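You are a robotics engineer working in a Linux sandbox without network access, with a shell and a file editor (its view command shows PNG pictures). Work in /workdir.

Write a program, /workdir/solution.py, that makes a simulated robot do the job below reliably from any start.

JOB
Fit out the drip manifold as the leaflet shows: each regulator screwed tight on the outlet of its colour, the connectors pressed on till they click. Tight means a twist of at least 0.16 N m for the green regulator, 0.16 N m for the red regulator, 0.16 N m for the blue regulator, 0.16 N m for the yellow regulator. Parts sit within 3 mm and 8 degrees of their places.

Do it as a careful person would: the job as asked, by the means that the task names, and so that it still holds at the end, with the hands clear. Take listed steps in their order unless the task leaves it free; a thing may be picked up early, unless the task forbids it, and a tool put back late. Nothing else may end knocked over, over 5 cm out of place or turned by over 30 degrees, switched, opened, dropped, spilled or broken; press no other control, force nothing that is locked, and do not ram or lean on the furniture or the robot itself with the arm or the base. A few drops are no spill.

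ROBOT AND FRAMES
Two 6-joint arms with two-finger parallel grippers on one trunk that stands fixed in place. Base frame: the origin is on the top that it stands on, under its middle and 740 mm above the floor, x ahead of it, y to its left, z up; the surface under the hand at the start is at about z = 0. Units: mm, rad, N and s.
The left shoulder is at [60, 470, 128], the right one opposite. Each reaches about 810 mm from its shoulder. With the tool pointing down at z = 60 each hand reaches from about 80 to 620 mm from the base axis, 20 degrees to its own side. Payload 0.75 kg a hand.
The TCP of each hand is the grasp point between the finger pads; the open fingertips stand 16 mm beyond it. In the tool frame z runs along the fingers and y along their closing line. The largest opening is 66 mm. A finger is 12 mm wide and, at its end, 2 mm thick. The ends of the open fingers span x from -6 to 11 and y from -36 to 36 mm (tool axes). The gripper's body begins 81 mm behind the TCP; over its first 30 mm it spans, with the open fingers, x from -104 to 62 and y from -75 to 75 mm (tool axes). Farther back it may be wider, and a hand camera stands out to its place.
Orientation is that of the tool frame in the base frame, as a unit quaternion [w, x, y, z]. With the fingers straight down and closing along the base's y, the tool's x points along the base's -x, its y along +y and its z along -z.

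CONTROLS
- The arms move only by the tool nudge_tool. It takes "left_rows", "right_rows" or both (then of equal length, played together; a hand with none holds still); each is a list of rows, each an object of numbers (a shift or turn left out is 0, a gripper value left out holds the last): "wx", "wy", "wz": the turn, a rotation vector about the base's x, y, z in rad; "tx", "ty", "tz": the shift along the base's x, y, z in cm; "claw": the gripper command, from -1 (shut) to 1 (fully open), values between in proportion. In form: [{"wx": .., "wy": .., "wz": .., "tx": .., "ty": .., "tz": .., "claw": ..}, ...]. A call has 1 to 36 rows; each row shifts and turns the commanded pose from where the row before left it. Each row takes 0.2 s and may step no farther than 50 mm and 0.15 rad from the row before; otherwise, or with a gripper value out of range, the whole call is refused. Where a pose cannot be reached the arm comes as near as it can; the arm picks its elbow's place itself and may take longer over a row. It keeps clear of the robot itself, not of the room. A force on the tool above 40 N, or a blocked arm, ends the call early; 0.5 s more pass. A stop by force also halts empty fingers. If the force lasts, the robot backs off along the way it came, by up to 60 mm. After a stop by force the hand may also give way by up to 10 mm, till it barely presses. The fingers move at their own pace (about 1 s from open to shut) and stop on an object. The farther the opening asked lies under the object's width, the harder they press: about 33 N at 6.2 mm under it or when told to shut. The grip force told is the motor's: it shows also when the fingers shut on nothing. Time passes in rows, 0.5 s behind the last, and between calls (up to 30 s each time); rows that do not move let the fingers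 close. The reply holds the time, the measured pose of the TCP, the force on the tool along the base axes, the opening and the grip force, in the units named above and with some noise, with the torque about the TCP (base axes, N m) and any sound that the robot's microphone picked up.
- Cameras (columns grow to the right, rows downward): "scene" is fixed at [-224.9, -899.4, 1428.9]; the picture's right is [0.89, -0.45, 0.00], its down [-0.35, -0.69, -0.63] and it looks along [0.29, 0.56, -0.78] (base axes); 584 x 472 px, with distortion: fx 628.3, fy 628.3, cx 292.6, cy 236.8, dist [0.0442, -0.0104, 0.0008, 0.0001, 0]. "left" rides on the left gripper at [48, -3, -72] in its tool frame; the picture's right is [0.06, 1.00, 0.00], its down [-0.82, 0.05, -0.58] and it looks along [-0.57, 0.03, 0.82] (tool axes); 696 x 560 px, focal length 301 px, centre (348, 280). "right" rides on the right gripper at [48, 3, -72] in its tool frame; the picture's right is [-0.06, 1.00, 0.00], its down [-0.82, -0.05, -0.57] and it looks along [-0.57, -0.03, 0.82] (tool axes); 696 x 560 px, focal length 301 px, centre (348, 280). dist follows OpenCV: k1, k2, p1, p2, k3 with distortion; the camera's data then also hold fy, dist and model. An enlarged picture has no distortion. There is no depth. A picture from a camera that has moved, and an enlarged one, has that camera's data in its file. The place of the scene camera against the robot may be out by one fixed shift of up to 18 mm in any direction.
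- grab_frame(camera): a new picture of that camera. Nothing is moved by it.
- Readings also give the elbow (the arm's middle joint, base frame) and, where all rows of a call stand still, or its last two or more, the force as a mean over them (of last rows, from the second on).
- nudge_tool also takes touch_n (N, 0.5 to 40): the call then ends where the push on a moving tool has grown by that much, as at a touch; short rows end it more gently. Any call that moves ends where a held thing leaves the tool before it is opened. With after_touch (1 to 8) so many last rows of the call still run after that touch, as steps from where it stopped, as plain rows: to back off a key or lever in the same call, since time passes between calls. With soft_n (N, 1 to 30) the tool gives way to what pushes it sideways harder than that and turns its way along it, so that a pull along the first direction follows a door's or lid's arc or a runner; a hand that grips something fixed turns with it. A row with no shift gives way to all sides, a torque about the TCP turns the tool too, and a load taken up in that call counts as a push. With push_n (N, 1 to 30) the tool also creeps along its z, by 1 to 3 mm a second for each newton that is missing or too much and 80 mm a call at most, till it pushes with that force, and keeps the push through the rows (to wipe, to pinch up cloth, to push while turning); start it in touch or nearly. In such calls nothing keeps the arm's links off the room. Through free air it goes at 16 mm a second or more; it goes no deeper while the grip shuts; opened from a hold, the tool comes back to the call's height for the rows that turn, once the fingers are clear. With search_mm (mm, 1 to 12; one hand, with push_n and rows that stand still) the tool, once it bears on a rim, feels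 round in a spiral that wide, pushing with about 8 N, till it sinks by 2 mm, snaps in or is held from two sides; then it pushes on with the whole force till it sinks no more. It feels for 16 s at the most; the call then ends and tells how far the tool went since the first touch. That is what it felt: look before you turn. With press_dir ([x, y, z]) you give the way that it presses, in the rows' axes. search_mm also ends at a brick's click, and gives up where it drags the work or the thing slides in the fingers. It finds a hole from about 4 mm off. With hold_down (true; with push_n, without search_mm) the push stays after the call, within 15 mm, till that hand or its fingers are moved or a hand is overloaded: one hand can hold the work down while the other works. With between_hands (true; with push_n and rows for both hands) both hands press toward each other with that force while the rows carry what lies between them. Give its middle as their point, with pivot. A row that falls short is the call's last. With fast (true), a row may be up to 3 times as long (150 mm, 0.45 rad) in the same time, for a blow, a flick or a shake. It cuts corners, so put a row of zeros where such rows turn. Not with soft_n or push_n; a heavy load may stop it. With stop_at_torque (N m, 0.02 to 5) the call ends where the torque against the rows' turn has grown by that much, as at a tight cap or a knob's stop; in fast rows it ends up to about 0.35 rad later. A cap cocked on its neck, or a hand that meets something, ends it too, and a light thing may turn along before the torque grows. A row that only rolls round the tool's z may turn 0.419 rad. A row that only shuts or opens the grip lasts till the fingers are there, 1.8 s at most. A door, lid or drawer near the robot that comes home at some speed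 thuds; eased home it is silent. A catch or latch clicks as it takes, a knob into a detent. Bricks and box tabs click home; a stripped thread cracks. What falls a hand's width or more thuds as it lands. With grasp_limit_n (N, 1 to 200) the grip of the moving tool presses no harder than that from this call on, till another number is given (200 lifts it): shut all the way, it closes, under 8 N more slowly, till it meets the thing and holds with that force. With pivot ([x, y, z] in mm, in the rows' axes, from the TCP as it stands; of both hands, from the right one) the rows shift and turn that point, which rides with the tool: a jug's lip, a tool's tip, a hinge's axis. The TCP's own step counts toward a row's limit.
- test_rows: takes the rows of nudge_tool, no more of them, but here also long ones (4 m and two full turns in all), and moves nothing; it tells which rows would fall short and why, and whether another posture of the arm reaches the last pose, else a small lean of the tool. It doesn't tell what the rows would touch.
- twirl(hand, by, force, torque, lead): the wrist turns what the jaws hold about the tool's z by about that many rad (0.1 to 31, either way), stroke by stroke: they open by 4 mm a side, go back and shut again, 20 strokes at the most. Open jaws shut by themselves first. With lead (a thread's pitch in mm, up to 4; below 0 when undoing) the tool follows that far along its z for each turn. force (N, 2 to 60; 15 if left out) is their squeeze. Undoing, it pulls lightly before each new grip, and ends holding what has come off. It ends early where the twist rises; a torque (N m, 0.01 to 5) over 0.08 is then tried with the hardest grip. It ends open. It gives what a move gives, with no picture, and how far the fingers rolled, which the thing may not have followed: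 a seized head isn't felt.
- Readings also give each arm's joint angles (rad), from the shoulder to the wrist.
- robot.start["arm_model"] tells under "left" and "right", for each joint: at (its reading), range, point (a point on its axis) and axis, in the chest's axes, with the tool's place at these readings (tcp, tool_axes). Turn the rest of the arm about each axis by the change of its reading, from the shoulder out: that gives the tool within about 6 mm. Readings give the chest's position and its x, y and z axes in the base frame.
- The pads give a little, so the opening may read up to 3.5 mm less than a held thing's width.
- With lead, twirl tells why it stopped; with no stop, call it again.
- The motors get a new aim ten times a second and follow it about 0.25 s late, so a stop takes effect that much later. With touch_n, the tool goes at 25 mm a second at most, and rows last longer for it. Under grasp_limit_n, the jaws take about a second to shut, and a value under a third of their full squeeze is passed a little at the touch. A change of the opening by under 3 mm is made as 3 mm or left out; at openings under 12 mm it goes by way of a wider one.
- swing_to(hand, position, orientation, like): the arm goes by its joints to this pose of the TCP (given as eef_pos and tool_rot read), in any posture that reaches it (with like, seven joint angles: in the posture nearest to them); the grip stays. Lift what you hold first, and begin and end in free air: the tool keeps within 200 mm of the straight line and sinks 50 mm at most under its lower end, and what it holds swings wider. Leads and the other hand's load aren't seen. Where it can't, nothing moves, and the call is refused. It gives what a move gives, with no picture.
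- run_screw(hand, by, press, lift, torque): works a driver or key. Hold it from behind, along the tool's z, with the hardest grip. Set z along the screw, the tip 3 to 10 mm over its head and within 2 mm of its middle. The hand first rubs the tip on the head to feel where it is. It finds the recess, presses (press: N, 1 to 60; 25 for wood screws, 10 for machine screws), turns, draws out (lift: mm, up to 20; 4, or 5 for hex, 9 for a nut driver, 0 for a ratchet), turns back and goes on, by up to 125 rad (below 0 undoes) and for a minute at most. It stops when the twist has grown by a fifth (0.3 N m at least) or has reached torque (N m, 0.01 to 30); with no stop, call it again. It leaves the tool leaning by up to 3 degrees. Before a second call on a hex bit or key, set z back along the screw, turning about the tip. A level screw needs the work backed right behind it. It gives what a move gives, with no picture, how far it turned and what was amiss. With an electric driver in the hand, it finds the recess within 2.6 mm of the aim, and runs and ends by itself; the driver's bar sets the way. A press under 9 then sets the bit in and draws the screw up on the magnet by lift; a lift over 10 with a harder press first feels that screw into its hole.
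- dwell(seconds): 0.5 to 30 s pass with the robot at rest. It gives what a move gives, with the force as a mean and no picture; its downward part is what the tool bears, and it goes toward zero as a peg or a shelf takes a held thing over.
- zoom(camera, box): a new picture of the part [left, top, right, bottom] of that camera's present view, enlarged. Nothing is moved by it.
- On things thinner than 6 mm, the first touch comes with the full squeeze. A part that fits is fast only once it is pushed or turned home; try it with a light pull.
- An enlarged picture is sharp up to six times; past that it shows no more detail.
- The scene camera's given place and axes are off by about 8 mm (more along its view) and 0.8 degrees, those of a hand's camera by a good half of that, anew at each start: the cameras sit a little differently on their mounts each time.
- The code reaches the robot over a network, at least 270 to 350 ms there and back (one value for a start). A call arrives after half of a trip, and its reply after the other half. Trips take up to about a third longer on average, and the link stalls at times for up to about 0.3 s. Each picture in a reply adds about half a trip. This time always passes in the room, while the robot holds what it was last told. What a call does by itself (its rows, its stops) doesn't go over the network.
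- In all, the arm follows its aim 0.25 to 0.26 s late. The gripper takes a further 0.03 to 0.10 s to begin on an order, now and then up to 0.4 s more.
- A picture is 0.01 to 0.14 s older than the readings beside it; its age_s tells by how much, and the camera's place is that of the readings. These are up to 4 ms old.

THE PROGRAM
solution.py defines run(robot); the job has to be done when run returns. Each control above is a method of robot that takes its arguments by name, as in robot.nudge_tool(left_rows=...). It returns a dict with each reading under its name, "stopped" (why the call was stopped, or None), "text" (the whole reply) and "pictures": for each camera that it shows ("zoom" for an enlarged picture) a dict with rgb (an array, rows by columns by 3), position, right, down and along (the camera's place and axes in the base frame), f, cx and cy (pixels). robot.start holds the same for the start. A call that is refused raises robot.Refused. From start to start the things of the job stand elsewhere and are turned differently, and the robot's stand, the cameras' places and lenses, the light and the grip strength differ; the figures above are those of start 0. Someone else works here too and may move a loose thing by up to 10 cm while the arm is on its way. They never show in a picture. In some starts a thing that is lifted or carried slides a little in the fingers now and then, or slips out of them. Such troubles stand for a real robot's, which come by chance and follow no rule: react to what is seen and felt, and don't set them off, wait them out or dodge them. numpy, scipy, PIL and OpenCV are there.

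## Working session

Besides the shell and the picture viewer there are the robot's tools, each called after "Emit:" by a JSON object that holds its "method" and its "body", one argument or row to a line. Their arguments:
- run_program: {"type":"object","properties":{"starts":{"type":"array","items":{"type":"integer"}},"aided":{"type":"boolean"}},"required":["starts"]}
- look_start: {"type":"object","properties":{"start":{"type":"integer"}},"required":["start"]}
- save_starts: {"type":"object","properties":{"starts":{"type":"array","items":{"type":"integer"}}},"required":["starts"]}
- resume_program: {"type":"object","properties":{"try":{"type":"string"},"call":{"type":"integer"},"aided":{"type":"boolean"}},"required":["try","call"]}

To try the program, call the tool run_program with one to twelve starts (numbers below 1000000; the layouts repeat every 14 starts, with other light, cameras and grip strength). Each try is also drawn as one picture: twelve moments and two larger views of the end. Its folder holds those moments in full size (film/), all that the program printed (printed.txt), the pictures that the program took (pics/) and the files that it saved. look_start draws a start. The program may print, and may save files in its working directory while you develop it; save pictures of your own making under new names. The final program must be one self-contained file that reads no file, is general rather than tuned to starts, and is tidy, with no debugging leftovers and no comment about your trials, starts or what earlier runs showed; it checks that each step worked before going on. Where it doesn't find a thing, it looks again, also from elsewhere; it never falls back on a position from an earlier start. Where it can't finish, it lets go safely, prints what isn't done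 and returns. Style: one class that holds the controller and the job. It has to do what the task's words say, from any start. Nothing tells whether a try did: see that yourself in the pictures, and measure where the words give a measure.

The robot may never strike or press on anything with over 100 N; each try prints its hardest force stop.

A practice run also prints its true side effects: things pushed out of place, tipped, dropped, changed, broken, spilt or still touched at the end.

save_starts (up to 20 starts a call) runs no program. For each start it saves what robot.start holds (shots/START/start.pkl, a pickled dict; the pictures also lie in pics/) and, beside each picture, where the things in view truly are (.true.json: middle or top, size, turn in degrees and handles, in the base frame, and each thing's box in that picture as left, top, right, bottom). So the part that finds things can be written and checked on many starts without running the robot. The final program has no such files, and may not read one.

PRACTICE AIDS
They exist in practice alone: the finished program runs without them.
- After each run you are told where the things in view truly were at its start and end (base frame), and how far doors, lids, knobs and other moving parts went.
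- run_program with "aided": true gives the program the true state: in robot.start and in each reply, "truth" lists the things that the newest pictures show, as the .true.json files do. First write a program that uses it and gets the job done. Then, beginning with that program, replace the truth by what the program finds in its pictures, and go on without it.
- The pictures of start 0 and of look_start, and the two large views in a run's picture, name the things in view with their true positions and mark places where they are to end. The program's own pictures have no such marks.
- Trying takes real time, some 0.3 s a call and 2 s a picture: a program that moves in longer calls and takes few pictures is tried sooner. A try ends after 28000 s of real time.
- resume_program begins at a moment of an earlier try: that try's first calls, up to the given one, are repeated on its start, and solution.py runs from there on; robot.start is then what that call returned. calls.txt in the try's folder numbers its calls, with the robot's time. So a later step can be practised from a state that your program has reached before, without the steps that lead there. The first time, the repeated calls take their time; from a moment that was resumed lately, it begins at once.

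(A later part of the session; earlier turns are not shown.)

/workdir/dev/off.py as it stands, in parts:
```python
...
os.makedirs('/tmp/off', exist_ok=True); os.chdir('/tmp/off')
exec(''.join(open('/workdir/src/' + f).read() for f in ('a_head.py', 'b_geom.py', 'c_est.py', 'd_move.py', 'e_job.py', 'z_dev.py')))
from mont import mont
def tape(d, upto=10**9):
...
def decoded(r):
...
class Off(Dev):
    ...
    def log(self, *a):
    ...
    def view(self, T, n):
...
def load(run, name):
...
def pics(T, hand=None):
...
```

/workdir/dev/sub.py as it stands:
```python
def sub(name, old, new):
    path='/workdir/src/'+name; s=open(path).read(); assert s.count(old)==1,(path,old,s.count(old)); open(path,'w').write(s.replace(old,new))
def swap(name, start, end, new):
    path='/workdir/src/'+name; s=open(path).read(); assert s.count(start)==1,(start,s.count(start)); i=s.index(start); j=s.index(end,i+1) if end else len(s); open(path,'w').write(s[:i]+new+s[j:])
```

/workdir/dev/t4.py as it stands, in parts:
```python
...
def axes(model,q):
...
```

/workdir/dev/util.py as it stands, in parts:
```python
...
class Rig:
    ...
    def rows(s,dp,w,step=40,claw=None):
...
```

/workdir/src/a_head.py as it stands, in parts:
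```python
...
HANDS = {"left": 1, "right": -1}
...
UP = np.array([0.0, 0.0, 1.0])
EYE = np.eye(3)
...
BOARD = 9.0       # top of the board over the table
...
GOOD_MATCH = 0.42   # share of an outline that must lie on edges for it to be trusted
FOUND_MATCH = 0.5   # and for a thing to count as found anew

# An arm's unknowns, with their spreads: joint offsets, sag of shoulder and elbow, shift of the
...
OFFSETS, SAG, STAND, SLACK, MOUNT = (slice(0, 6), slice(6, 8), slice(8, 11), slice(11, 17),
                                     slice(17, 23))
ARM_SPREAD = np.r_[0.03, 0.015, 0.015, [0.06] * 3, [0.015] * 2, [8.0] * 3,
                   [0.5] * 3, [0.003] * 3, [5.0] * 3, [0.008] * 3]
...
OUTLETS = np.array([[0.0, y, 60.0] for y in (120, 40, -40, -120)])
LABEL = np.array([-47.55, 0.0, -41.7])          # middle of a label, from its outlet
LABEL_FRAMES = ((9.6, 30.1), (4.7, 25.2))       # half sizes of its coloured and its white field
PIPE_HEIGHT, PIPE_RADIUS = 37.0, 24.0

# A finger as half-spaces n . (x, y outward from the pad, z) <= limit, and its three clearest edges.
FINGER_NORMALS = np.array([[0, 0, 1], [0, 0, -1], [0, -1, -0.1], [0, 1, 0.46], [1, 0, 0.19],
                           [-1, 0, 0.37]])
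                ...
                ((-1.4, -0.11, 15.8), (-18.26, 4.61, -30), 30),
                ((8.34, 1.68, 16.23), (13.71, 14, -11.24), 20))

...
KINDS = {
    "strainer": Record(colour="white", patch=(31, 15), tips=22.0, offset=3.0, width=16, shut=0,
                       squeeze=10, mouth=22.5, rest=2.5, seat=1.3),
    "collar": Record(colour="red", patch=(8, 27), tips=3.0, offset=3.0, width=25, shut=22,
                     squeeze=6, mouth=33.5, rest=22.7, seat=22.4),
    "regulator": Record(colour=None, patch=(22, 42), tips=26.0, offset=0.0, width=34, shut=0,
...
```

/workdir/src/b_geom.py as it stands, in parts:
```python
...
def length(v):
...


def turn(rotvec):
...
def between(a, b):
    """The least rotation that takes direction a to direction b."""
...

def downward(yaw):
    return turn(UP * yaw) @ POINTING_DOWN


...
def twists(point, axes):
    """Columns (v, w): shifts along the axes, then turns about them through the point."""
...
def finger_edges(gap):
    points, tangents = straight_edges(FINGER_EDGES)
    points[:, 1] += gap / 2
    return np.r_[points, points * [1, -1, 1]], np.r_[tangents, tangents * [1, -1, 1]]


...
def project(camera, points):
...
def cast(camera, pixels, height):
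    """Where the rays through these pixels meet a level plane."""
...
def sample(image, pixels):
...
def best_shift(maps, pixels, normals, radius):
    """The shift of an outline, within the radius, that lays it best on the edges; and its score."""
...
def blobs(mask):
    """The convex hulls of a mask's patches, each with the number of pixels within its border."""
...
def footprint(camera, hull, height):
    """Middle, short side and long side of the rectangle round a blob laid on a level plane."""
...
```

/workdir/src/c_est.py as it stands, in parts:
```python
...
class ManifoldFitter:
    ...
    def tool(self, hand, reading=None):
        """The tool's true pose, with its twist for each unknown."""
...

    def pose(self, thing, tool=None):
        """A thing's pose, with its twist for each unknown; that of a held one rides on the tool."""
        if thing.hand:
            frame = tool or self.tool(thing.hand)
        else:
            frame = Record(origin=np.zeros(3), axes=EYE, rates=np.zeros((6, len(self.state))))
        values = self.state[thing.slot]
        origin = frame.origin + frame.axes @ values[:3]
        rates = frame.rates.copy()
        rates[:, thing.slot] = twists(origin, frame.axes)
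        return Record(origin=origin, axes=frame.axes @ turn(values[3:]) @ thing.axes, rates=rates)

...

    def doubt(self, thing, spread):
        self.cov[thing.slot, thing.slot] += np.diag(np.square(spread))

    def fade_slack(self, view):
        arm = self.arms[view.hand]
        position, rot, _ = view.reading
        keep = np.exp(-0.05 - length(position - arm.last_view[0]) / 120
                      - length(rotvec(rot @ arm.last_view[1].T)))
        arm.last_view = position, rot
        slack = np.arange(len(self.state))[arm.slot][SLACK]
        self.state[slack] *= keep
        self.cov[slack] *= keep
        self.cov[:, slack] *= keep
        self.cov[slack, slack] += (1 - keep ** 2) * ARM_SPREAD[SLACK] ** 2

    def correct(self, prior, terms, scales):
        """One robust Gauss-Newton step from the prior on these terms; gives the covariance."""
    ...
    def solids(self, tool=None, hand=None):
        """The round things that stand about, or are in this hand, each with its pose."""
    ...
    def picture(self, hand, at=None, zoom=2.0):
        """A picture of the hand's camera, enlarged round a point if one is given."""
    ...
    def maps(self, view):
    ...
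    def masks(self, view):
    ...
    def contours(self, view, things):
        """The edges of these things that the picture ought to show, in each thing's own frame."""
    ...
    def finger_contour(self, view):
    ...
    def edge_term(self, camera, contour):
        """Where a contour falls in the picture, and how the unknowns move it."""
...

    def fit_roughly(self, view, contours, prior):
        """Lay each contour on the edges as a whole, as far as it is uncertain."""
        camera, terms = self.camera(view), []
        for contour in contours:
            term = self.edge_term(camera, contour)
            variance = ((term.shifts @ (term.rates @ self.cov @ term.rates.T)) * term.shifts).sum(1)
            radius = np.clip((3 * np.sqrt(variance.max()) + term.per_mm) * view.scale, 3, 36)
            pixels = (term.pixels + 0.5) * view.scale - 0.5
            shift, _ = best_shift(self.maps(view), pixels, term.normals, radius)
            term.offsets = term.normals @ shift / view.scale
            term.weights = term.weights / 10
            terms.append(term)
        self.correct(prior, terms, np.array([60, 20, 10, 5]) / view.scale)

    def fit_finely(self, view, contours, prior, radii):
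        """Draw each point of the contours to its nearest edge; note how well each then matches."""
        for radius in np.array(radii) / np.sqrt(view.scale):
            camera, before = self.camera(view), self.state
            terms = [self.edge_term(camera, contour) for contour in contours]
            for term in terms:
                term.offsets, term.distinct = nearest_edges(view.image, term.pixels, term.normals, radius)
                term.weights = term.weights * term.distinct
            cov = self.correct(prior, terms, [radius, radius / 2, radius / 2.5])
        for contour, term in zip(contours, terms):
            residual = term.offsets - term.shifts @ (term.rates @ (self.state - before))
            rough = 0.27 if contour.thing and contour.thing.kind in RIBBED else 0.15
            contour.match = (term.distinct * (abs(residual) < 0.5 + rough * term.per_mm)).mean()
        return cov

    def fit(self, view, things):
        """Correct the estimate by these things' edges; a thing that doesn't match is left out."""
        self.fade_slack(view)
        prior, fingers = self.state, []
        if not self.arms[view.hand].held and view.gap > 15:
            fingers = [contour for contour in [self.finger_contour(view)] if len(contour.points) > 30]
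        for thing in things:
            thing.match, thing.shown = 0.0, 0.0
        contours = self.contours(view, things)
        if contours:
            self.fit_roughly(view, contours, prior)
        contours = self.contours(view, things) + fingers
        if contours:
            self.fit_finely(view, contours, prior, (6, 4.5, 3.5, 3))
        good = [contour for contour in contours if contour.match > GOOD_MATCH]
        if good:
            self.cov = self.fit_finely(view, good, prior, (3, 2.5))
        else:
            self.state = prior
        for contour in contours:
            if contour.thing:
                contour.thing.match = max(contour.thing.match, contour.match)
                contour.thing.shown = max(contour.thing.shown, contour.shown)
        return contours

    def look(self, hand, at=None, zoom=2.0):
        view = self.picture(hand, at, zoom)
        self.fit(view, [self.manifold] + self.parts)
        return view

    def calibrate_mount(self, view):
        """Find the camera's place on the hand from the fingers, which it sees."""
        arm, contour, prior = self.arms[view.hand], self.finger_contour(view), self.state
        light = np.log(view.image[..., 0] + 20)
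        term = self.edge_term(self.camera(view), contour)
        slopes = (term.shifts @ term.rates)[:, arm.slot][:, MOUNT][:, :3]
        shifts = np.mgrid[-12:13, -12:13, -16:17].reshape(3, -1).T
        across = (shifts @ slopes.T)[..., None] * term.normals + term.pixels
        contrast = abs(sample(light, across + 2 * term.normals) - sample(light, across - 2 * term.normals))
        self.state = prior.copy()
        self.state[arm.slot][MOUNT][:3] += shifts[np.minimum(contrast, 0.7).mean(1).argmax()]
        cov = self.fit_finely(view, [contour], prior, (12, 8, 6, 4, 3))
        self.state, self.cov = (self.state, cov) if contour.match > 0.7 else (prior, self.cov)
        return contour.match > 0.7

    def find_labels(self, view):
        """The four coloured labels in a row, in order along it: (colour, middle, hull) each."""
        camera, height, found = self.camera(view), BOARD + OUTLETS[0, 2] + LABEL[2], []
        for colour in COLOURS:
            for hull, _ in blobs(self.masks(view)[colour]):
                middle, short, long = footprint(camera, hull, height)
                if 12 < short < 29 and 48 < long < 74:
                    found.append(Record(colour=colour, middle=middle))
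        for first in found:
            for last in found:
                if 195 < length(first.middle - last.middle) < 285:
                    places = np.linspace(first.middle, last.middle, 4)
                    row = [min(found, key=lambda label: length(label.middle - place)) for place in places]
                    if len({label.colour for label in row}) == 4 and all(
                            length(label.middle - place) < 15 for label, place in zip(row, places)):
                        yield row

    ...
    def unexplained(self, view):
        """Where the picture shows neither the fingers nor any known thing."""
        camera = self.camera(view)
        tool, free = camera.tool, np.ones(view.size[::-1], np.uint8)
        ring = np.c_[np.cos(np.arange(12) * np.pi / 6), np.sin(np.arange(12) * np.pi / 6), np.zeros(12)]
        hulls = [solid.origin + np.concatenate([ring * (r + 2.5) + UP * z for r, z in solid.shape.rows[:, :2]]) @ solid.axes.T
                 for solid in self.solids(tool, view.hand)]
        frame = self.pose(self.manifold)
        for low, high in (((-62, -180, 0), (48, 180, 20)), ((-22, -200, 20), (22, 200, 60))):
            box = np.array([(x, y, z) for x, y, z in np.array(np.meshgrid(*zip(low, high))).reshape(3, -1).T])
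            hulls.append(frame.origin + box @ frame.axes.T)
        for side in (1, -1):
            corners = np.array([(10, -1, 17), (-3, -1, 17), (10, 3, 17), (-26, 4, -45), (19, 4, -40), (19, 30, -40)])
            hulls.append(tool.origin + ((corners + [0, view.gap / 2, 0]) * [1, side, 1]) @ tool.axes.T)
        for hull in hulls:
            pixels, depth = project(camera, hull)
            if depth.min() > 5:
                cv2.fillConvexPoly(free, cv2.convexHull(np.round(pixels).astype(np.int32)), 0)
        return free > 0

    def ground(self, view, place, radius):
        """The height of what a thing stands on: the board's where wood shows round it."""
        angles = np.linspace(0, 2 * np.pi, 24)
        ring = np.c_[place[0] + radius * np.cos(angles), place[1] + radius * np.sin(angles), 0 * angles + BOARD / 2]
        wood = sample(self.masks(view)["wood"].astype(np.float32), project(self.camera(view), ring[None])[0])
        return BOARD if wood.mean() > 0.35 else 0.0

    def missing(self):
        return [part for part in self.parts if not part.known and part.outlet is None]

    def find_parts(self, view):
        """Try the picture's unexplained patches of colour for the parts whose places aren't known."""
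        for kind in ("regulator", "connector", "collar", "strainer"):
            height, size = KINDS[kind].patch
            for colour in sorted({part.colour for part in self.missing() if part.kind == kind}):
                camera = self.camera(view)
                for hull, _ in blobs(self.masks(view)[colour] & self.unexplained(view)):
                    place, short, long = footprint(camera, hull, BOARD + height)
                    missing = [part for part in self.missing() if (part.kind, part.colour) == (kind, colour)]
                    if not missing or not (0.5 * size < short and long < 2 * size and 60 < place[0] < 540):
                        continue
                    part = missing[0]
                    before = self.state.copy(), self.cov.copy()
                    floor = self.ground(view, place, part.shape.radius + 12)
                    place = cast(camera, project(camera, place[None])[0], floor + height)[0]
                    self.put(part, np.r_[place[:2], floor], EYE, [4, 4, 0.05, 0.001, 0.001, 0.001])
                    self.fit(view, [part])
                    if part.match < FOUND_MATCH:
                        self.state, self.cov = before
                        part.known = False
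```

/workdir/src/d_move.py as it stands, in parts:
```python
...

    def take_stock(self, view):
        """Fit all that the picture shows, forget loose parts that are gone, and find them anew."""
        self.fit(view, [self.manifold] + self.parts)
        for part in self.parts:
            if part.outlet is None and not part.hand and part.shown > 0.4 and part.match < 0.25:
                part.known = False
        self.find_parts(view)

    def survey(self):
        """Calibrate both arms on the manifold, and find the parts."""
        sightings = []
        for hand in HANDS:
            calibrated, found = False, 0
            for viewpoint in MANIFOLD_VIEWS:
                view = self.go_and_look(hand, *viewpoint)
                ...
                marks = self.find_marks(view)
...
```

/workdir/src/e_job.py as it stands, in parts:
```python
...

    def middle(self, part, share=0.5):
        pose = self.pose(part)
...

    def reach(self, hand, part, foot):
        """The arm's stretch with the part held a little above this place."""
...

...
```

View /workdir/pics/a.png

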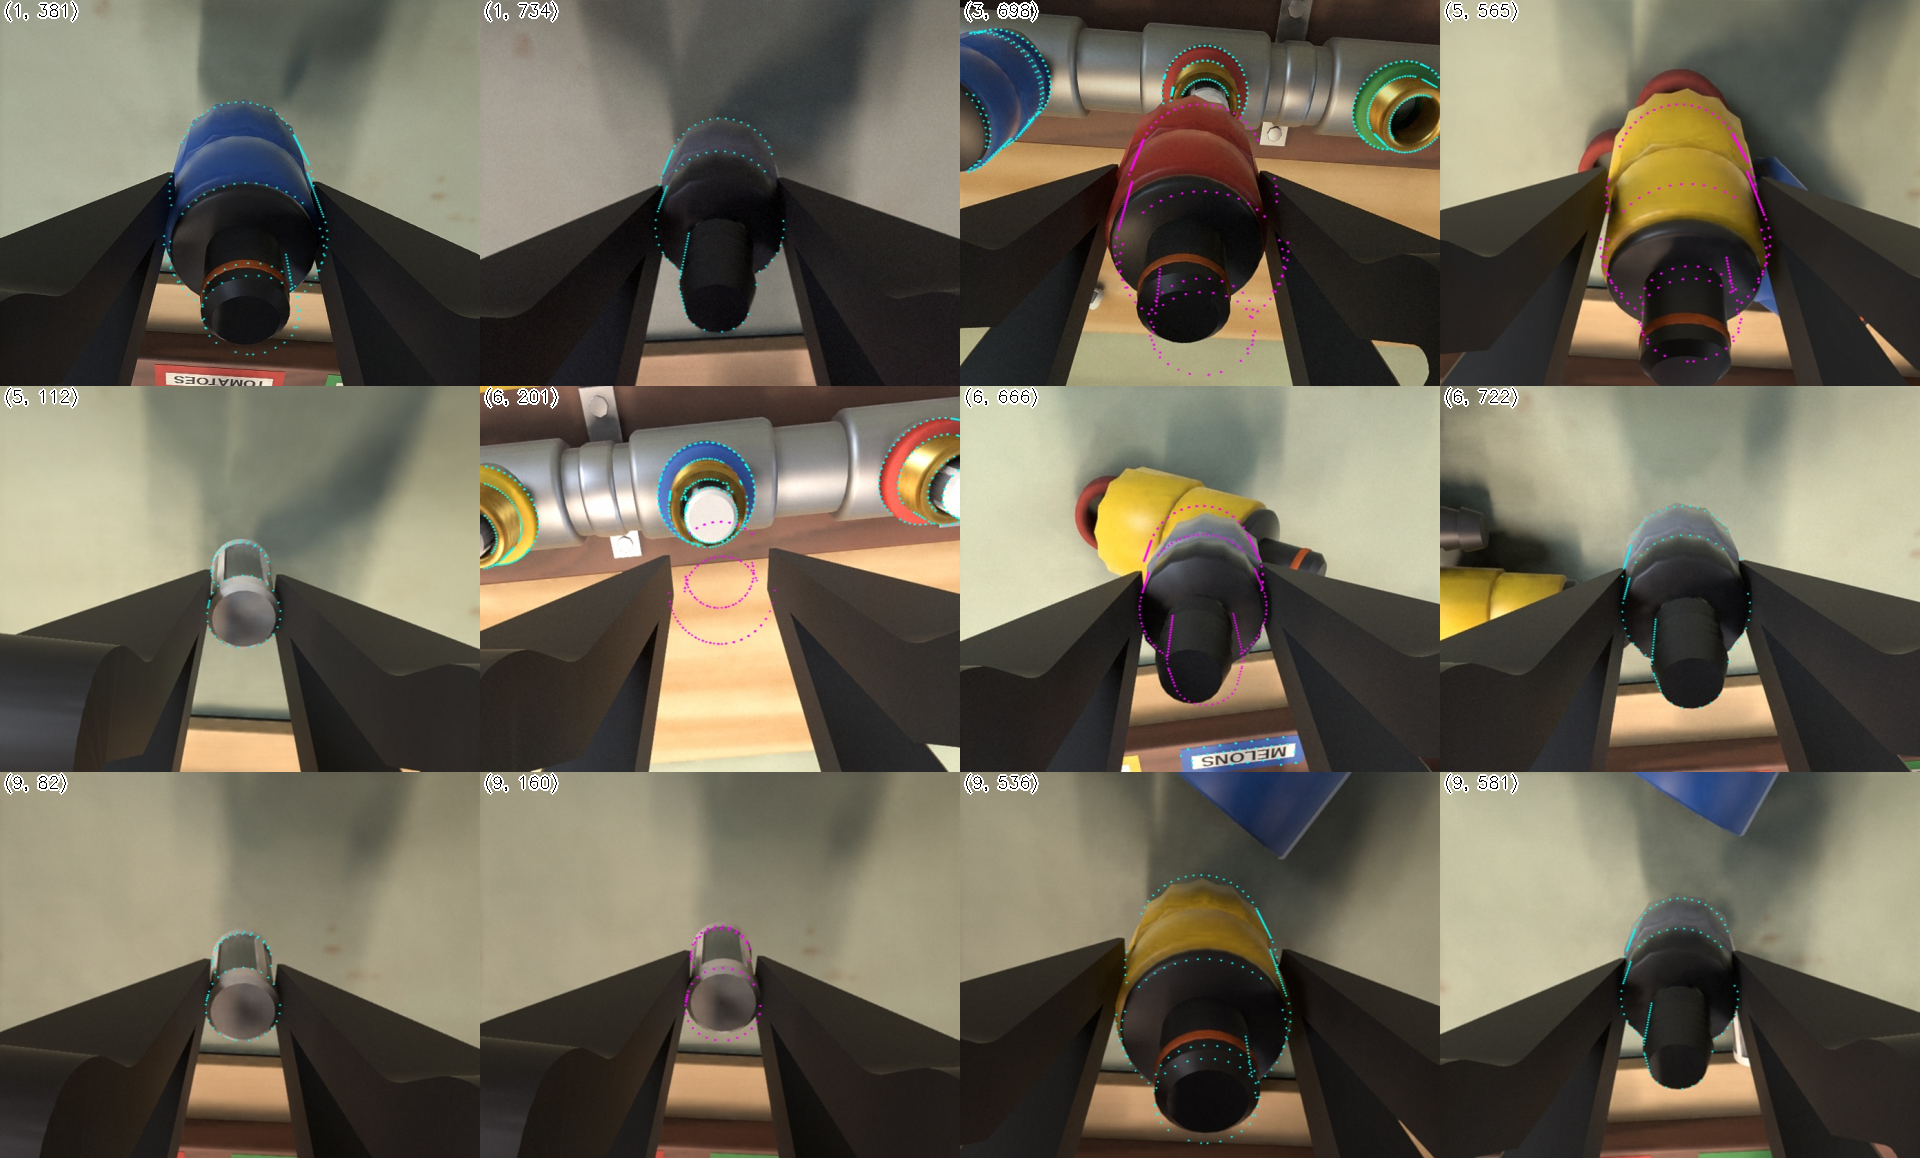

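```bash
cd /workdir; cp -r src src_v2; PYTHONPATH=dev python3 - <<'E'
from sub import *
sub('b_geom.py','''    return np.r_[points, points * [1, -1, 1]], np.r_[tangents, tangents * [1, -1, 1]]
''','''    return np.r_[points, points * [1, -1, 1]], np.r_[tangents, tangents * [-1, 1, -1]]
''')
sub('a_head.py','''                ((8.34, 1.68, 16.23), (13.71, 14, -11.24), 20))''','''                ((13.71, 14, -11.24), (8.34, 1.68, 16.23), 20))''')
swap('c_est.py','    def calibrate_mount','    def find_labels','''    def calibrate_mount(self, view):
        """Find the camera's place on the hand from the fingers, which are darker than what is round them."""
        arm, contour, prior = self.arms[view.hand], self.finger_contour(view), self.state
        camera, light = self.camera(view), np.log(view.image[..., 0] + 20)
        points = camera.tool.origin + contour.points @ camera.tool.axes.T
        normals = self.edge_term(camera, contour).normals

        def contrast(shifts, width):
            pixels = project(camera, points - (shifts @ camera.tool.axes.T)[:, None])[0]
            return sample(light, pixels + width * normals) - sample(light, pixels - width * normals)

        shifts = 1.5 * np.mgrid[-12:13, -12:13, -14:15].reshape(3, -1).T
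        shift = shifts[np.clip(contrast(shifts, 4), -0.7, 0.7).mean(1).argmax()]
        self.state = prior.copy()
        self.state[arm.slot][MOUNT][:3] += shift
        cov = self.fit_finely(view, [contour], prior, (8, 6, 4, 3))
        self.dbg = shift, (contrast(shift[None], 4) > 0.15).mean(), contour.match
        good = contour.match > 0.7 and (contrast(shift[None], 4) > 0.15).mean() > 0.75
        self.state, self.cov = (self.state, cov) if good else (prior, self.cov)
        return good

''')
E
cat > dev/t8.py <<'E'
exec(open('/workdir/dev/off.py').read())
for s in (1,3,5,6,9,10):
    T=tape('011_start%d'%s,40)
    for h in HANDS:
        for n in pics(T,h)[:3]:
            f=Off(decoded(T[0][2])); v=f.view(T,n); ok=f.calibrate_mount(v)
            print(s,h,n,ok,f.state[f.arms[h].slot][MOUNT]*[1,1,1,57,57,57],*f.dbg)
for s in range(14):
    st=pickle.load(open('/workdir/shots/%d/start.pkl'%s,'rb'))
    for h in HANDS:
        f=Off(st); f.robot.reply=st; v=f.picture(h); ok=f.calibrate_mount(v)
        print('shot',s,h,ok,f.state[f.arms[h].slot][MOUNT]*[1,1,1,57,57,57],*f.dbg)
E
time python3 dev/t8.py | sed -e 's/  */ /g'
```

```text
1 left 3 False [0. 0. 0. 0. 0. 0.] [-15. -6. -1.5] 0.4083333333333333 0.31511134
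1 left 5 False [0. 0. 0. 0. 0. 0.] [ 7.5 -16.5 -6. ] 0.30833333333333335 0.4577443
1 left 7 False [0. 0. 0. 0. 0. 0.] [ 7.5 7.5 -19.5] 0.475 0.27861503
1 right 12 False [0. 0. 0. 0. 0. 0.] [-15. -12. -4.5] 0.38333333333333336 0.17244212
1 right 14 False [0. 0. 0. 0. 0. 0.] [-15. -10.5 -9. ] 0.3 0.12025461
1 right 16 False [0. 0. 0. 0. 0. 0.] [-10.5 7.5 -21. ] 0.4083333333333333 0.24283539
3 left 3 False [0. 0. 0. 0. 0. 0.] [-13.5 1.5 -13.5] 0.35833333333333334 0.13573064
3 left 5 False [0. 0. 0. 0. 0. 0.] [ 6. -18. -12.] 0.30833333333333335 0.2505857
3 left 7 False [0. 0. 0. 0. 0. 0.] [ -3. 9. -21.] 0.5333333333333333 0.26568535
3 right 12 False [0. 0. 0. 0. 0. 0.] [-15. 13.5 -3. ] 0.325 0.22137253
3 right 14 False [0. 0. 0. 0. 0. 0.] [ 3. 3. -21.] 0.4666666666666667 0.43418095
3 right 16 False [0. 0. 0. 0. 0. 0.] [ -4.5 -7.5 -21. ] 0.4083333333333333 0.22952172
5 left 3 False [0. 0. 0. 0. 0. 0.] [-10.5 -18. -13.5] 0.30833333333333335 0.13918038
5 left 5 False [0. 0. 0. 0. 0. 0.] [-10.5 15. -21. ] 0.24166666666666667 0.12246641
5 left 7 False [0. 0. 0. 0. 0. 0.] [ -4.5 13.5 -16.5] 0.45 0.28565925
5 right 14 False [0. 0. 0. 0. 0. 0.] [-18. 9. -7.5] 0.3 0.17780256
5 right 16 False [0. 0. 0. 0. 0. 0.] [-6. 18. 13.5] 0.3333333333333333 0.12828077
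5 right 18 False [0. 0. 0. 0. 0. 0.] [ -9. -1.5 -21. ] 0.375 0.17336933
6 left 3 False [0. 0. 0. 0. 0. 0.] [-16.5 -4.5 3. ] 0.30833333333333335 0.1430998
6 left 5 False [0. 0. 0. 0. 0. 0.] [ 10.5 -15. -4.5] 0.175 0.4046925
6 left 7 False [0. 0. 0. 0. 0. 0.] [ -4.5 12. -18. ] 0.475 0.25587493
6 right 14 False [0. 0. 0. 0. 0. 0.] [-13.5 6. -13.5] 0.35 0.16972345
6 right 16 False [0. 0. 0. 0. 0. 0.] [ 3. 15. 3.] 0.25833333333333336 0.09732963
6 right 18 False [0. 0. 0. 0. 0. 0.] [ 18. -1.5 -18. ] 0.31666666666666665 0.1398846
9 left 3 False [0. 0. 0. 0. 0. 0.] [ -9. -16.5 -13.5] 0.39166666666666666 0.16672261
9 left 5 False [0. 0. 0. 0. 0. 0.] [ 6. -18. -1.5] 0.2916666666666667 0.18520743
9 left 7 False [0. 0. 0. 0. 0. 0.] [ -6. 7.5 -16.5] 0.4583333333333333 0.11435238
9 right 12 False [0. 0. 0. 0. 0. 0.] [ 0. 10.5 -19.5] 0.35833333333333334 0.23197
9 right 14 False [0. 0. 0. 0. 0. 0.] [-12. 4.5 -9. ] 0.39166666666666666 0.30998147
9 right 16 False [0. 0. 0. 0. 0. 0.] [ -9. -10.5 -15. ] 0.4083333333333333 0.16040622
10 left 3 False [0. 0. 0. 0. 0. 0.] [-15. -4.5 -3. ] 0.26666666666666666 0.2905615
10 left 5 False [0. 0. 0. 0. 0. 0.] [ 18. -7.5 -19.5] 0.3416666666666667 0.17157552
10 left 7 False [0. 0. 0. 0. 0. 0.] [ -4.5 18. -21. ] 0.425 0.26669642
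10 right 18 False [0. 0. 0. 0. 0. 0.] [ -9. 4.5 -12. ] 0.55 0.23603034
10 right 20 False [0. 0. 0. 0. 0. 0.] [-15. 6. -18.] 0.375 0.15482064
10 right 22 False [0. 0. 0. 0. 0. 0.] [ 0. -9. -10.5] 0.375 0.1959721
shot 0 left False [0. 0. 0. 0. 0. 0.] [-15. 1.5 -10.5] 0.25 0.14784218
shot 0 right False [0. 0. 0. 0. 0. 0.] [-6. 1.5 -6. ] 0.225 0.07428621
shot 1 left False [0. 0. 0. 0. 0. 0.] [ 16.5 10.5 -13.5] 0.21666666666666667 0.34092376
shot 1 right False [0. 0. 0. 0. 0. 0.] [-9. 13.5 6. ] 0.2833333333333333 0.16034865
shot 2 left False [0. 0. 0. 0. 0. 0.] [-15. -18. 9.] 0.15 0.0805184
shot 2 right False [0. 0. 0. 0. 0. 0.] [ -6. 18. -13.5] 0.30833333333333335 0.0773319
shot 3 left False [0. 0. 0. 0. 0. 0.] [ 18. -15. 21.] 0.23333333333333334 0.13332608
shot 3 right False [0. 0. 0. 0. 0. 0.] [ -3. 18. -21.] 0.3333333333333333 0.09448697
shot 4 left False [0. 0. 0. 0. 0. 0.] [ 7.5 16.5 -4.5] 0.26666666666666666 0.08831178
shot 4 right False [0. 0. 0. 0. 0. 0.] [-10.5 -9. -9. ] 0.2 0.087894104
shot 5 left False [0. 0. 0. 0. 0. 0.] [-18. -6. 9.] 0.275 0.09249056
shot 5 right False [0. 0. 0. 0. 0. 0.] [-18. 18. -16.5] 0.25 0.19304387
shot 6 left False [0. 0. 0. 0. 0. 0.] [-18. -4.5 -13.5] 0.2916666666666667 0.2546404
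shot 6 right False [0. 0. 0. 0. 0. 0.] [16.5 -7.5 -7.5] 0.19166666666666668 0.09375066
shot 7 left False [0. 0. 0. 0. 0. 0.] [-15. -3. -21.] 0.2833333333333333 0.16674028
shot 7 right False [0. 0. 0. 0. 0. 0.] [ -3. 13.5 -21. ] 0.23333333333333334 0.06816279
shot 8 left False [0. 0. 0. 0. 0. 0.] [-18. 1.5 -21. ] 0.3 0.1877107
shot 8 right False [0. 0. 0. 0. 0. 0.] [ -3. 3. -19.5] 0.25 0.1167231
shot 9 left False [0. 0. 0. 0. 0. 0.] [-10.5 3. -18. ] 0.19166666666666668 0.19789334
shot 9 right False [0. 0. 0. 0. 0. 0.] [-18. 12. -21.] 0.3 0.31962729
shot 10 left False [0. 0. 0. 0. 0. 0.] [10.5 18. 13.5] 0.30833333333333335 0.2620987
shot 10 right False [0. 0. 0. 0. 0. 0.] [ 4.5 12. 3. ] 0.35 0.23539257
shot 11 left False [0. 0. 0. 0. 0. 0.] [-15. 3. -1.5] 0.20833333333333334 0.11992984
shot 11 right False [0. 0. 0. 0. 0. 0.] [-10.5 0. 21. ] 0.375 0.10623183
shot 12 left False [0. 0. 0. 0. 0. 0.] [-15. -3. -3.] 0.23333333333333334 0.14856406
shot 12 right False [0. 0. 0. 0. 0. 0.] [-18. 1.5 4.5] 0.36666666666666664 0.34830883
shot 13 left False [0. 0. 0. 0. 0. 0.] [18. 1.5 -9. ] 0.21666666666666667 0.12287321
shot 13 right False [0. 0. 0. 0. 0. 0.] [1.5 4.5 9. ] 0.2833333333333333 0.29999706
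real	0m19.752s
user	0m23.767s
sys	0m3.069s
```

```bash
cd /workdir; PYTHONPATH=dev python3 - <<'E'
from sub import *
sub('c_est.py','sample(light, pixels + width * normals) - sample(light, pixels - width * normals)','sample(light, pixels - width * normals) - sample(light, pixels + width * normals)')
E
sed -i 's/,\*f.dbg)/,f.dbg[0],"%.2f %.2f"%f.dbg[1:])/' dev/t8.py; python3 dev/t8.py | sed -e 's/  */ /g' | awk 'NR>36 || NR%3==1 || /False/'
```

```text
1 left 3 True [ 3.73 -3.67 -0.87 0.21 0.01 -0.28] [ 4.5 -3. -1.5] 0.99 0.99
1 right 12 True [-1.19 1.87 2.42 0.08 0.12 0.25] [-1.5 1.5 4.5] 0.87 0.92
3 left 3 True [ 2.84 3.2 -10.59 -0.32 -0.04 0.74] [ 3. 3. -10.5] 1.00 1.00
3 right 12 True [-1.22 3.72 4.45 -0.43 -0.15 0.23] [-1.5 4.5 6. ] 0.87 0.96
5 left 3 True [-2.99 -4.58 -3.33 0.21 -0.09 -0.05] [-3. -4.5 -3. ] 0.98 0.96
5 right 14 True [-5.02 -4.54 6.06 0.1 -0.18 -0.08] [-4.5 -4.5 6. ] 0.90 0.94
6 left 3 True [ 2.1 -1.65 -7.37 0.2 0.36 -0.02] [ 3. -1.5 -6. ] 1.00 1.00
6 right 14 True [-3.94 -5.47 -0.79 -0.09 -0.18 0.23] [-4.5 -6. 0. ] 0.87 0.91
9 left 3 True [-2.09 -2.42 -0.07 0.12 -0.02 -0.45] [-1.5 -1.5 0. ] 1.00 1.00
9 right 12 True [ 1.25 1.05 -5.07 0.19 -0.08 0.27] [ 1.5 0. -6. ] 0.93 0.98
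10 left 3 True [-6.64 0.98 6.29 -0.07 -0.05 0.03] [-6. 1.5 6. ] 0.89 0.98
10 right 18 True [ 8.55 5.4 -6.24 -0.07 -0.05 0.27] [ 9. 4.5 -7.5] 0.85 0.96
shot 0 left True [-0.4 0.94 -2.99 -0.15 0.16 -0.01] [ 0. 1.5 -4.5] 0.97 0.98
shot 0 right True [-0.11 -4.56 -0.79 0.15 0.05 -0.22] [ 0. -4.5 -1.5] 0.90 0.96
shot 1 left True [ 3.73 -3.65 -0.83 0.23 0.01 -0.28] [ 3. -3. 0.] 0.97 0.99
shot 1 right True [-1.24 1.81 2.33 0.05 0.18 0.24] [-1.5 1.5 4.5] 0.80 0.91
shot 2 left True [-8.41 -7.45 4.58 -0.04 -0.3 0.25] [-9. -7.5 4.5] 1.00 1.00
shot 2 right True [-2.86 6.68 4.56 -0.15 -0.04 0.47] [-3. 6. 6.] 0.88 0.92
shot 3 left True [ 2.82 3.21 -10.63 -0.33 -0.02 0.76] [ 3. 3. -12.] 1.00 1.00
shot 3 right True [-1.23 3.65 4.48 -0.45 -0.15 0.2 ] [-1.5 4.5 4.5] 0.91 0.93
shot 4 left True [-2.09 0.5 1.03 -0.22 0.15 0.05] [-1.5 0. 1.5] 1.00 1.00
shot 4 right True [-0.55 3.25 -0.86 0.02 -0.01 -0.03] [ 0. 3. -1.5] 0.83 0.92
shot 5 left True [-2.92 -4.38 -3.28 0.28 -0.12 0.04] [-3. -4.5 -4.5] 1.00 0.98
shot 5 right True [-4.94 -4.64 6.23 0.03 -0.27 -0.1 ] [-4.5 -4.5 4.5] 0.87 0.96
shot 6 left True [ 2.12 -1.66 -7.34 0.19 0.34 -0.02] [ 3. -1.5 -7.5] 1.00 1.00
shot 6 right True [-3.99 -5.52 -0.75 -0.13 -0.13 0.23] [-4.5 -6. -1.5] 0.93 0.98
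shot 7 left True [ 4.82 -2.4 -7.93 0.02 -0.21 0.02] [ 4.5 -3. -9. ] 0.99 1.00
shot 7 right True [-3.29 -1.84 6.56 0.03 -0.14 -0.49] [-3. -1.5 4.5] 0.85 0.96
shot 8 left True [ 3.98 -2.17 -0.26 -0.21 0.43 -0.41] [ 4.5 -1.5 1.5] 0.99 0.98
shot 8 right True [-5.75 1.57 9.82 -0.2 0.02 -0.04] [-6. 1.5 9. ] 0.97 0.97
shot 9 left True [-2.07 -2.36 0.01 0.16 -0.04 -0.44] [-3. -1.5 1.5] 1.00 1.00
shot 9 right True [ 1.26 1.02 -5.14 0.21 -0.07 0.24] [ 1.5 0. -6. ] 0.90 0.93
shot 10 left True [-6.65 1.01 6.3 -0.07 -0.05 0.05] [-7.5 1.5 7.5] 0.98 0.99
shot 10 right True [ 8.46 5.33 -6.4 -0.04 0.02 0.2 ] [ 9. 4.5 -6. ] 0.83 0.92
shot 11 left True [ 0.63 3.35 -3.71 -0.34 -0.02 0.19] [ 0. 3. -3.] 0.98 0.98
shot 11 right False [0. 0. 0. 0. 0. 0.] [1.5 0. 3. ] 0.74 0.96
shot 12 left True [-1.34 -2.4 -4.64 0.29 0.06 0.03] [-1.5 -3. -4.5] 0.99 0.98
shot 12 right True [-3.81 0.4 3.09 0.03 -0.21 -0.08] [-4.5 0. 3. ] 0.86 0.93
shot 13 left True [-2.72 0.48 -2.03 -0.23 0.18 -0.44] [-3. 1.5 0. ] 1.00 1.00
shot 13 right True [ 1.65 -2.98 6.22 0.29 0.09 0.05] [ 1.5 -3. 6. ] 0.85 0.91
```

```bash
cd /workdir; PYTHONPATH=dev python3 - <<'E'
from sub import *
swap('c_est.py','    def calibrate_mount','    def find_labels','''    def calibrate_mount(self, view):
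        """Find the camera's place on the hand from the fingers, the darkest things that it sees."""
        arm, contour, prior = self.arms[view.hand], self.finger_contour(view), self.state
        camera, light = self.camera(view), np.log(view.image[..., 0] + 20)
        points = camera.tool.origin + contour.points @ camera.tool.axes.T
        inward = 4 * self.edge_term(camera, contour).normals
        shifts = 1.5 * np.mgrid[-12:13, -12:13, -14:15].reshape(3, -1).T
        pixels = project(camera, points - (shifts @ camera.tool.axes.T)[:, None])[0]
        contrast = np.clip(sample(light, pixels - inward) - sample(light, pixels + inward), -0.7, 0.7)
        self.state = prior.copy()
        self.state[arm.slot][MOUNT][:3] += shifts[contrast.mean(1).argmax()]
        cov = self.fit_finely(view, [contour], prior, (8, 6, 4, 3))
        self.state, self.cov = (self.state, cov) if contour.match > CLEAR_MATCH else (prior, self.cov)
        return contour.match > CLEAR_MATCH

''')
swap('c_est.py','    def pose(self','    def doubt','''    def carrier(self, thing, tool=None):
        """The frame that a thing rides on: a tool, the manifold or the room."""
        if thing.hand:
            return tool or self.tool(thing.hand)
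        if thing.outlet is not None:
            return self.pose(self.manifold)
        return Record(origin=np.zeros(3), axes=EYE, rates=np.zeros((6, len(self.state))))

    def pose(self, thing, tool=None):
        """A thing's pose, with its twist for each unknown."""
        frame, values = self.carrier(thing, tool), self.state[thing.slot]
        origin = frame.origin + frame.axes @ values[:3]
        rates = frame.rates.copy()
        rates[:, thing.slot] = twists(origin, frame.axes)
        return Record(origin=origin, axes=frame.axes @ turn(values[3:]) @ thing.axes, rates=rates)

    def shift(self, thing, origin, axes):
        """Believe a thing to be at this pose, as surely as before."""
        frame = self.carrier(thing)
        self.state = self.state.copy()
        self.state[thing.slot] = np.r_[(origin - frame.origin) @ frame.axes, 0, 0, 0]
        thing.axes, thing.known = frame.axes.T @ axes, True

    def put(self, thing, origin, axes, spread):
        """Believe a thing to be at this pose, within a spread in the frame that it rides on."""
        self.shift(thing, origin, axes)
        self.cov = self.cov.copy()
        self.cov[thing.slot] = self.cov[:, thing.slot] = 0
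        self.doubt(thing, spread)

''')
sub('c_est.py','''        self.cov[thing.slot, thing.slot] += np.diag(np.square(spread))
''','''        self.cov = self.cov.copy()
        self.cov[thing.slot, thing.slot] += np.diag(np.square(spread))
''')
sub('c_est.py','''        self.state[slack] *= keep
        self.cov[slack] *= keep
        self.cov[:, slack] *= keep
        self.cov[slack, slack] += (1 - keep ** 2) * ARM_SPREAD[SLACK] ** 2
''','''        factors = np.ones(len(self.state))
        factors[slack] = keep
        self.state, self.cov = self.state * factors, self.cov * np.outer(factors, factors)
        self.cov[slack, slack] += (1 - keep ** 2) * ARM_SPREAD[SLACK] ** 2
''')
swap('c_est.py','    def fit_roughly','    def fit_finely','''    def rough_term(self, view, contour):
        """Lay a contour on the edges as a whole, as far as it is uncertain."""
        term = self.edge_term(self.camera(view), contour)
        variance = ((term.shifts @ (term.rates @ self.cov @ term.rates.T)) * term.shifts).sum(1)
        radius = np.clip((3 * np.sqrt(variance.max()) + term.per_mm) * view.scale, 3, 36)
        pixels = (term.pixels + 0.5) * view.scale - 0.5
        shift, term.score = best_shift(self.maps(view), pixels, term.normals, radius)
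        term.offsets = term.normals @ shift / view.scale
        term.weights = term.weights / 10
        return term

''')
sub('c_est.py','''        contours = self.contours(view, things)
        if contours:
            self.fit_roughly(view, contours, prior)
''','''        terms = [self.rough_term(view, contour) for contour in self.contours(view, things)]
        if terms:
            self.correct(prior, terms, np.array([60, 20, 10, 5]) / view.scale)
''')
swap('c_est.py','    def look(self','    def calibrate_mount','''    def fit_from(self, view, part, poses, spread):
        """Fit a part from where it is believed to be and, unless that matches clearly, from the
        likeliest of these poses too.  The best fit is kept; tells whether it is to be trusted."""
        before = self.state, self.cov
        results = [(0, 0.0, *before, part.axes)]

        def attempt(bonus):
            self.fit(view, [part])
            results.append((part.match + bonus, part.match, self.state, self.cov, part.axes))
            return part.match > CLEAR_MATCH

        def promise(pose):
            self.state, self.cov = before
            self.put(part, *pose, spread)
            return sum(self.rough_term(view, contour).score for contour in self.contours(view, [part]))

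        if not (part.known and attempt(0.04)):
            for pose in sorted(poses, key=promise, reverse=True)[:4]:
                promise(pose)
                if attempt(0):
                    break
        best = max(results, key=lambda result: result[0])
        part.match, part.known = best[1], True
        self.state, self.cov, part.axes = (best if part.match > GOOD_MATCH else results[0])[2:]
        return part.match > GOOD_MATCH

    def landmarks(self, but=None):
        """The things to fit: a strainer in its outlet lies loose there and shows too little."""
        return [self.manifold] + [part for part in self.parts if part is not but
                                  and not (part.kind == "strainer" and part.outlet is not None)]

    def inspect(self, hand, part, poses, spread):
        """Take an enlarged picture of a part and fit it; tells whether it was made out."""
        view = self.picture(hand, self.middle(part, 0.25 if part.hand else 0.5))
        self.fit(view, self.landmarks(but=part))
        return self.fit_from(view, part, poses, spread)

''')
swap('c_est.py','    def ground(self',None,'''    def ground(self, view, place, radius):
        """The height of what a thing stands on, and how doubtful that is."""
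        frame = self.pose(self.manifold)
        x, y, _ = (place - frame.origin) @ frame.axes
        if PLATE[0][0] < x < PLATE[1][0] and PLATE[0][1] < y < PLATE[1][1]:
            return BOARD + PLATE[1][2], 4.0
        ring = np.r_[place[:2], BOARD / 2] + radius * circle(24)
        wood = sample(self.masks(view)["wood"].astype(np.float32), project(self.camera(view), ring[None])[0])
        return (BOARD if wood.mean() > 0.3 else 0.0), (0.1 if abs(wood.mean() - 0.45) > 0.35 else 3.0)

    def missing(self):
        return [part for part in self.parts if not part.known]

    def patches(self, view, kind, colour):
        """The pixels in the middle of unexplained patches that have this colour and a part's size."""
        height, size = KINDS[kind].patch
        camera = self.camera(view)
        for hull, _ in blobs(self.masks(view)[colour] & self.unexplained(view)):
            place, short, long = footprint(camera, hull, BOARD + height)
            near = length(place - camera.eye) < 1.7 * camera.eye[2] and 30 < place[0] < 560
            if near and 0.3 * size < short and 0.7 * size < long < 2.3 * size:
                yield project(camera, place[None])[0]

    def try_patch(self, view, part, pixel):
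        """See whether a patch is this part, standing or lying, and make sure in an enlarged picture."""
        camera, before = self.camera(view), (self.state, self.cov)
        height, radius = KINDS[part.kind].patch[0], part.shape.radius
        floor, doubt = self.ground(view, cast(camera, pixel, BOARD + radius)[0], radius + 14)
        foot = cast(camera, pixel, floor + height)[0] - height * UP
        middle = cast(camera, pixel, floor + radius)[0]
        lying = [(middle - way * min(height, part.shape.height * 0.7), between(UP, way)) for way in circle(16)]
        self.put(part, foot, EYE, [5, 5, doubt, 0.001, 0.001, 0.001])
        self.fit_from(view, part, lying, [5, 5, 1 + doubt, 0.04, 0.04, 0.2])
        self.log('   patch', part.kind, part.colour, pixel, '%.2f' % part.match, self.pose(part).origin, self.pose(part).axes[:, 2], doubt)
        if part.match > FOUND_MATCH and not self.overlaps(part):
            self.fit(self.picture(view.hand, self.middle(part), 3.0), [part])
            if part.match > FOUND_MATCH:
                return
        self.state, self.cov = before
        part.known = False

    def overlaps(self, part):
        return any(length(self.middle(other) - self.middle(part)) < other.shape.radius + part.shape.radius - 6
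                   for other in self.parts if other.known and other is not part)

    def middle(self, part, share=0.5):
        pose = self.pose(part)
        return pose.origin + pose.axes[:, 2] * share * part.shape.height

    def take_stock(self, view):
        """Fit all that the picture shows, forget loose parts that are gone, and look for the missing."""
        self.fit(view, self.landmarks())
        for part in self.parts:
            if part.outlet is None and not part.hand and part.shown > 0.4 and part.match < 0.25:
                part.known = False
        for kind in ("regulator", "connector", "collar", "strainer"):
            for colour in sorted({part.colour for part in self.missing() if part.kind == kind}):
                for pixel in list(self.patches(view, kind, colour)):
                    missing = [part for part in self.missing() if (part.kind, part.colour) == (kind, colour)]
                    if missing:
                        self.try_patch(view, missing[0], pixel)
''')
sub('c_est.py','''        ring = np.c_[np.cos(np.arange(12) * np.pi / 6), np.sin(np.arange(12) * np.pi / 6), np.zeros(12)]
        hulls = [solid.origin + np.concatenate([ring * (r + 2.5) + UP * z for r, z in solid.shape.rows[:, :2]]) @ solid.axes.T
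                 for solid in self.solids(tool, view.hand)]
        frame = self.pose(self.manifold)
        for low, high in (((-62, -180, 0), (48, 180, 20)), ((-22, -200, 20), (22, 200, 60))):
            box = np.array([(x, y, z) for x, y, z in np.array(np.meshgrid(*zip(low, high))).reshape(3, -1).T])
            hulls.append(frame.origin + box @ frame.axes.T)
''','''        hulls, frame = [], self.pose(self.manifold)
        for solid in self.solids(tool, view.hand):
            rings = [circle(12) * (radius + 2.5) + UP * z for radius, z in solid.shape.rows[:, :2]]
            hulls.append(solid.origin + np.concatenate(rings) @ solid.axes.T)
        labels = [(outlet + LABEL - [11, 32, 0], outlet + LABEL + [11, 32, 1]) for outlet in OUTLETS]
        for low, high in [PIPE] + labels:
            box = np.array(np.meshgrid(*zip(low, high))).reshape(3, -1).T
            hulls.append(frame.origin + box @ frame.axes.T)
''')
sub('b_geom.py','def downward(yaw)','''def circle(count):
    """So many level directions, all round."""
    angles = np.arange(count) * 2 * np.pi / count
    return np.c_[np.cos(angles), np.sin(angles), 0 * angles]


def downward(yaw)''') if 'def downward(yaw)' in open('/workdir/src/b_geom.py').read() else sub('a_head.py','def downward(yaw)','''def circle(count):
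    """So many level directions, all round."""
    angles = np.arange(count) * 2 * np.pi / count
    return np.c_[np.cos(angles), np.sin(angles), 0 * angles]


def downward(yaw)''')
sub('a_head.py','''PIPE_HEIGHT, PIPE_RADIUS = 37.0, 24.0
''','''PIPE_HEIGHT, PIPE_RADIUS = 37.0, 24.0
PLATE = ((-62, -180, 0), (48, 180, 18))         # opposite corners of the manifold's foot plate
PIPE = ((-20, -200, 20), (20, 200, 56))         # and of a box that its pipe fills
''')
sub('a_head.py','''FOUND_MATCH = 0.5   # and for a thing to count as found anew
''','''FOUND_MATCH = 0.5   # for a thing to count as found anew
CLEAR_MATCH = 0.7   # and for no other pose to be worth trying
''')
swap('d_move.py','    def take_stock','    def survey','')
swap('e_job.py','    def middle','    def reach','')
E
python3 dev/mm.py runs/011_start9 4 480 p166 p170 p200 p204 p460 p550 p610 p855; cp pics/a.png pics/b.png;  python3 dev/mm.py runs/011_start3 4 480 p70 p110 p165 p220 p230 p600 p705 p870; grep -n "PICK\|SET DOWN" runs/011_start9/log.txt | head -50 | cut -c1-100 | sed -e 's/  */ /g' | paste - - 
```

```text
54:[37 50] PICK left strainer white [280.52 215.33 9. ]	93:[67 91] PICK left strainer white [211.22 214.59 9. ]
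106:[78 108] SET DOWN left [115. 60. 0.]	122:[90 124] PICK right strainer white [114.2 59.98 0.1 ]
168:[125 176] PICK right strainer white [268.26 -68.92 74.11]	191:[144 199] PICK left strainer white [352.02 217.69 8.98]
205:[156 217] SET DOWN left [115. 60. 0.]	223:[164 232] PICK left strainer white [422.73 218.89 9.01]
237:[175 248] SET DOWN left [115. 60. 0.]	254:[188 267] PICK right strainer white [115.75 60.18 0.02]
316:[238 335] PICK right collar red [ 292.31 -269.37 8.96]	361:[267 376] PICK right collar red [ 222.01 -270.9 8.99]
396:[293 414] PICK right collar red [ 362.86 -268.09 8.98]	409:[304 431] SET DOWN right [115. 60. 0.]
427:[318 454] PICK left collar red [118.53 61.7 0.17]	465:[347 496] PICK right collar red [ 433.1 -266.64 8.99]
503:[376 538] PICK left regulator red [209.86 289.59 9.02]	559:[422 847] PICK left regulator blue [420.25 294.26 9.01]
577:[438 869] SET DOWN left [115. 60. 0.]	592:[449 886] PICK right regulator blue [115.36 58.67 0. ]
623:[470 917] PICK left regulator green [350.25 292.67 8.99]	680:[516 1151] PICK left regulator yellow [280.14 291.04 8.99]
696:[530 1171] SET DOWN left [115. 60. 0.]	711:[541 1187] PICK right regulator yellow [113.3 60.28 0. ]
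740:[562 1217] PICK right connector dark [ 293.83 -335.03 8.96]	757:[577 1236] SET DOWN right [115. 60. 0.]
780:[596 1265] PICK left connector dark [113.02 61.6 0. ]	799:[604 1279] PICK right connector dark [ 223.2 -336.77 9.03]
815:[617 1297] SET DOWN right [115. 60. 0.]	837:[629 1316] SET DOWN right [115. 60. 0.]
871:[643 1338] PICK right connector dark [ 364.27 -333.64 8.96]	898:[656 1356] SET DOWN right [115. 60. 0.]
921:[665 1372] SET DOWN right [115. 60. 0.]	947:[676 1385] SET DOWN right [115. 60. 0.]
975:[687 1399] SET DOWN right [115. 60. 0.]	1049:[719 1446] PICK right connector dark [267.73 -68.96 128.51]
1063:[724 1452] PICK right connector dark [ 434.68 -332.32 8.91]	1129:[754 1499] PICK right connector dark [267.72 -68.98 128.51]
1193:[783 1541] PICK right connector dark [269.15 -67.96 138.69]	1266:[816 1586] PICK right connector dark [267.42 -69.1 128.51]
1334:[847 1629] PICK right connector dark [267.36 -69.15 128.51]	
```

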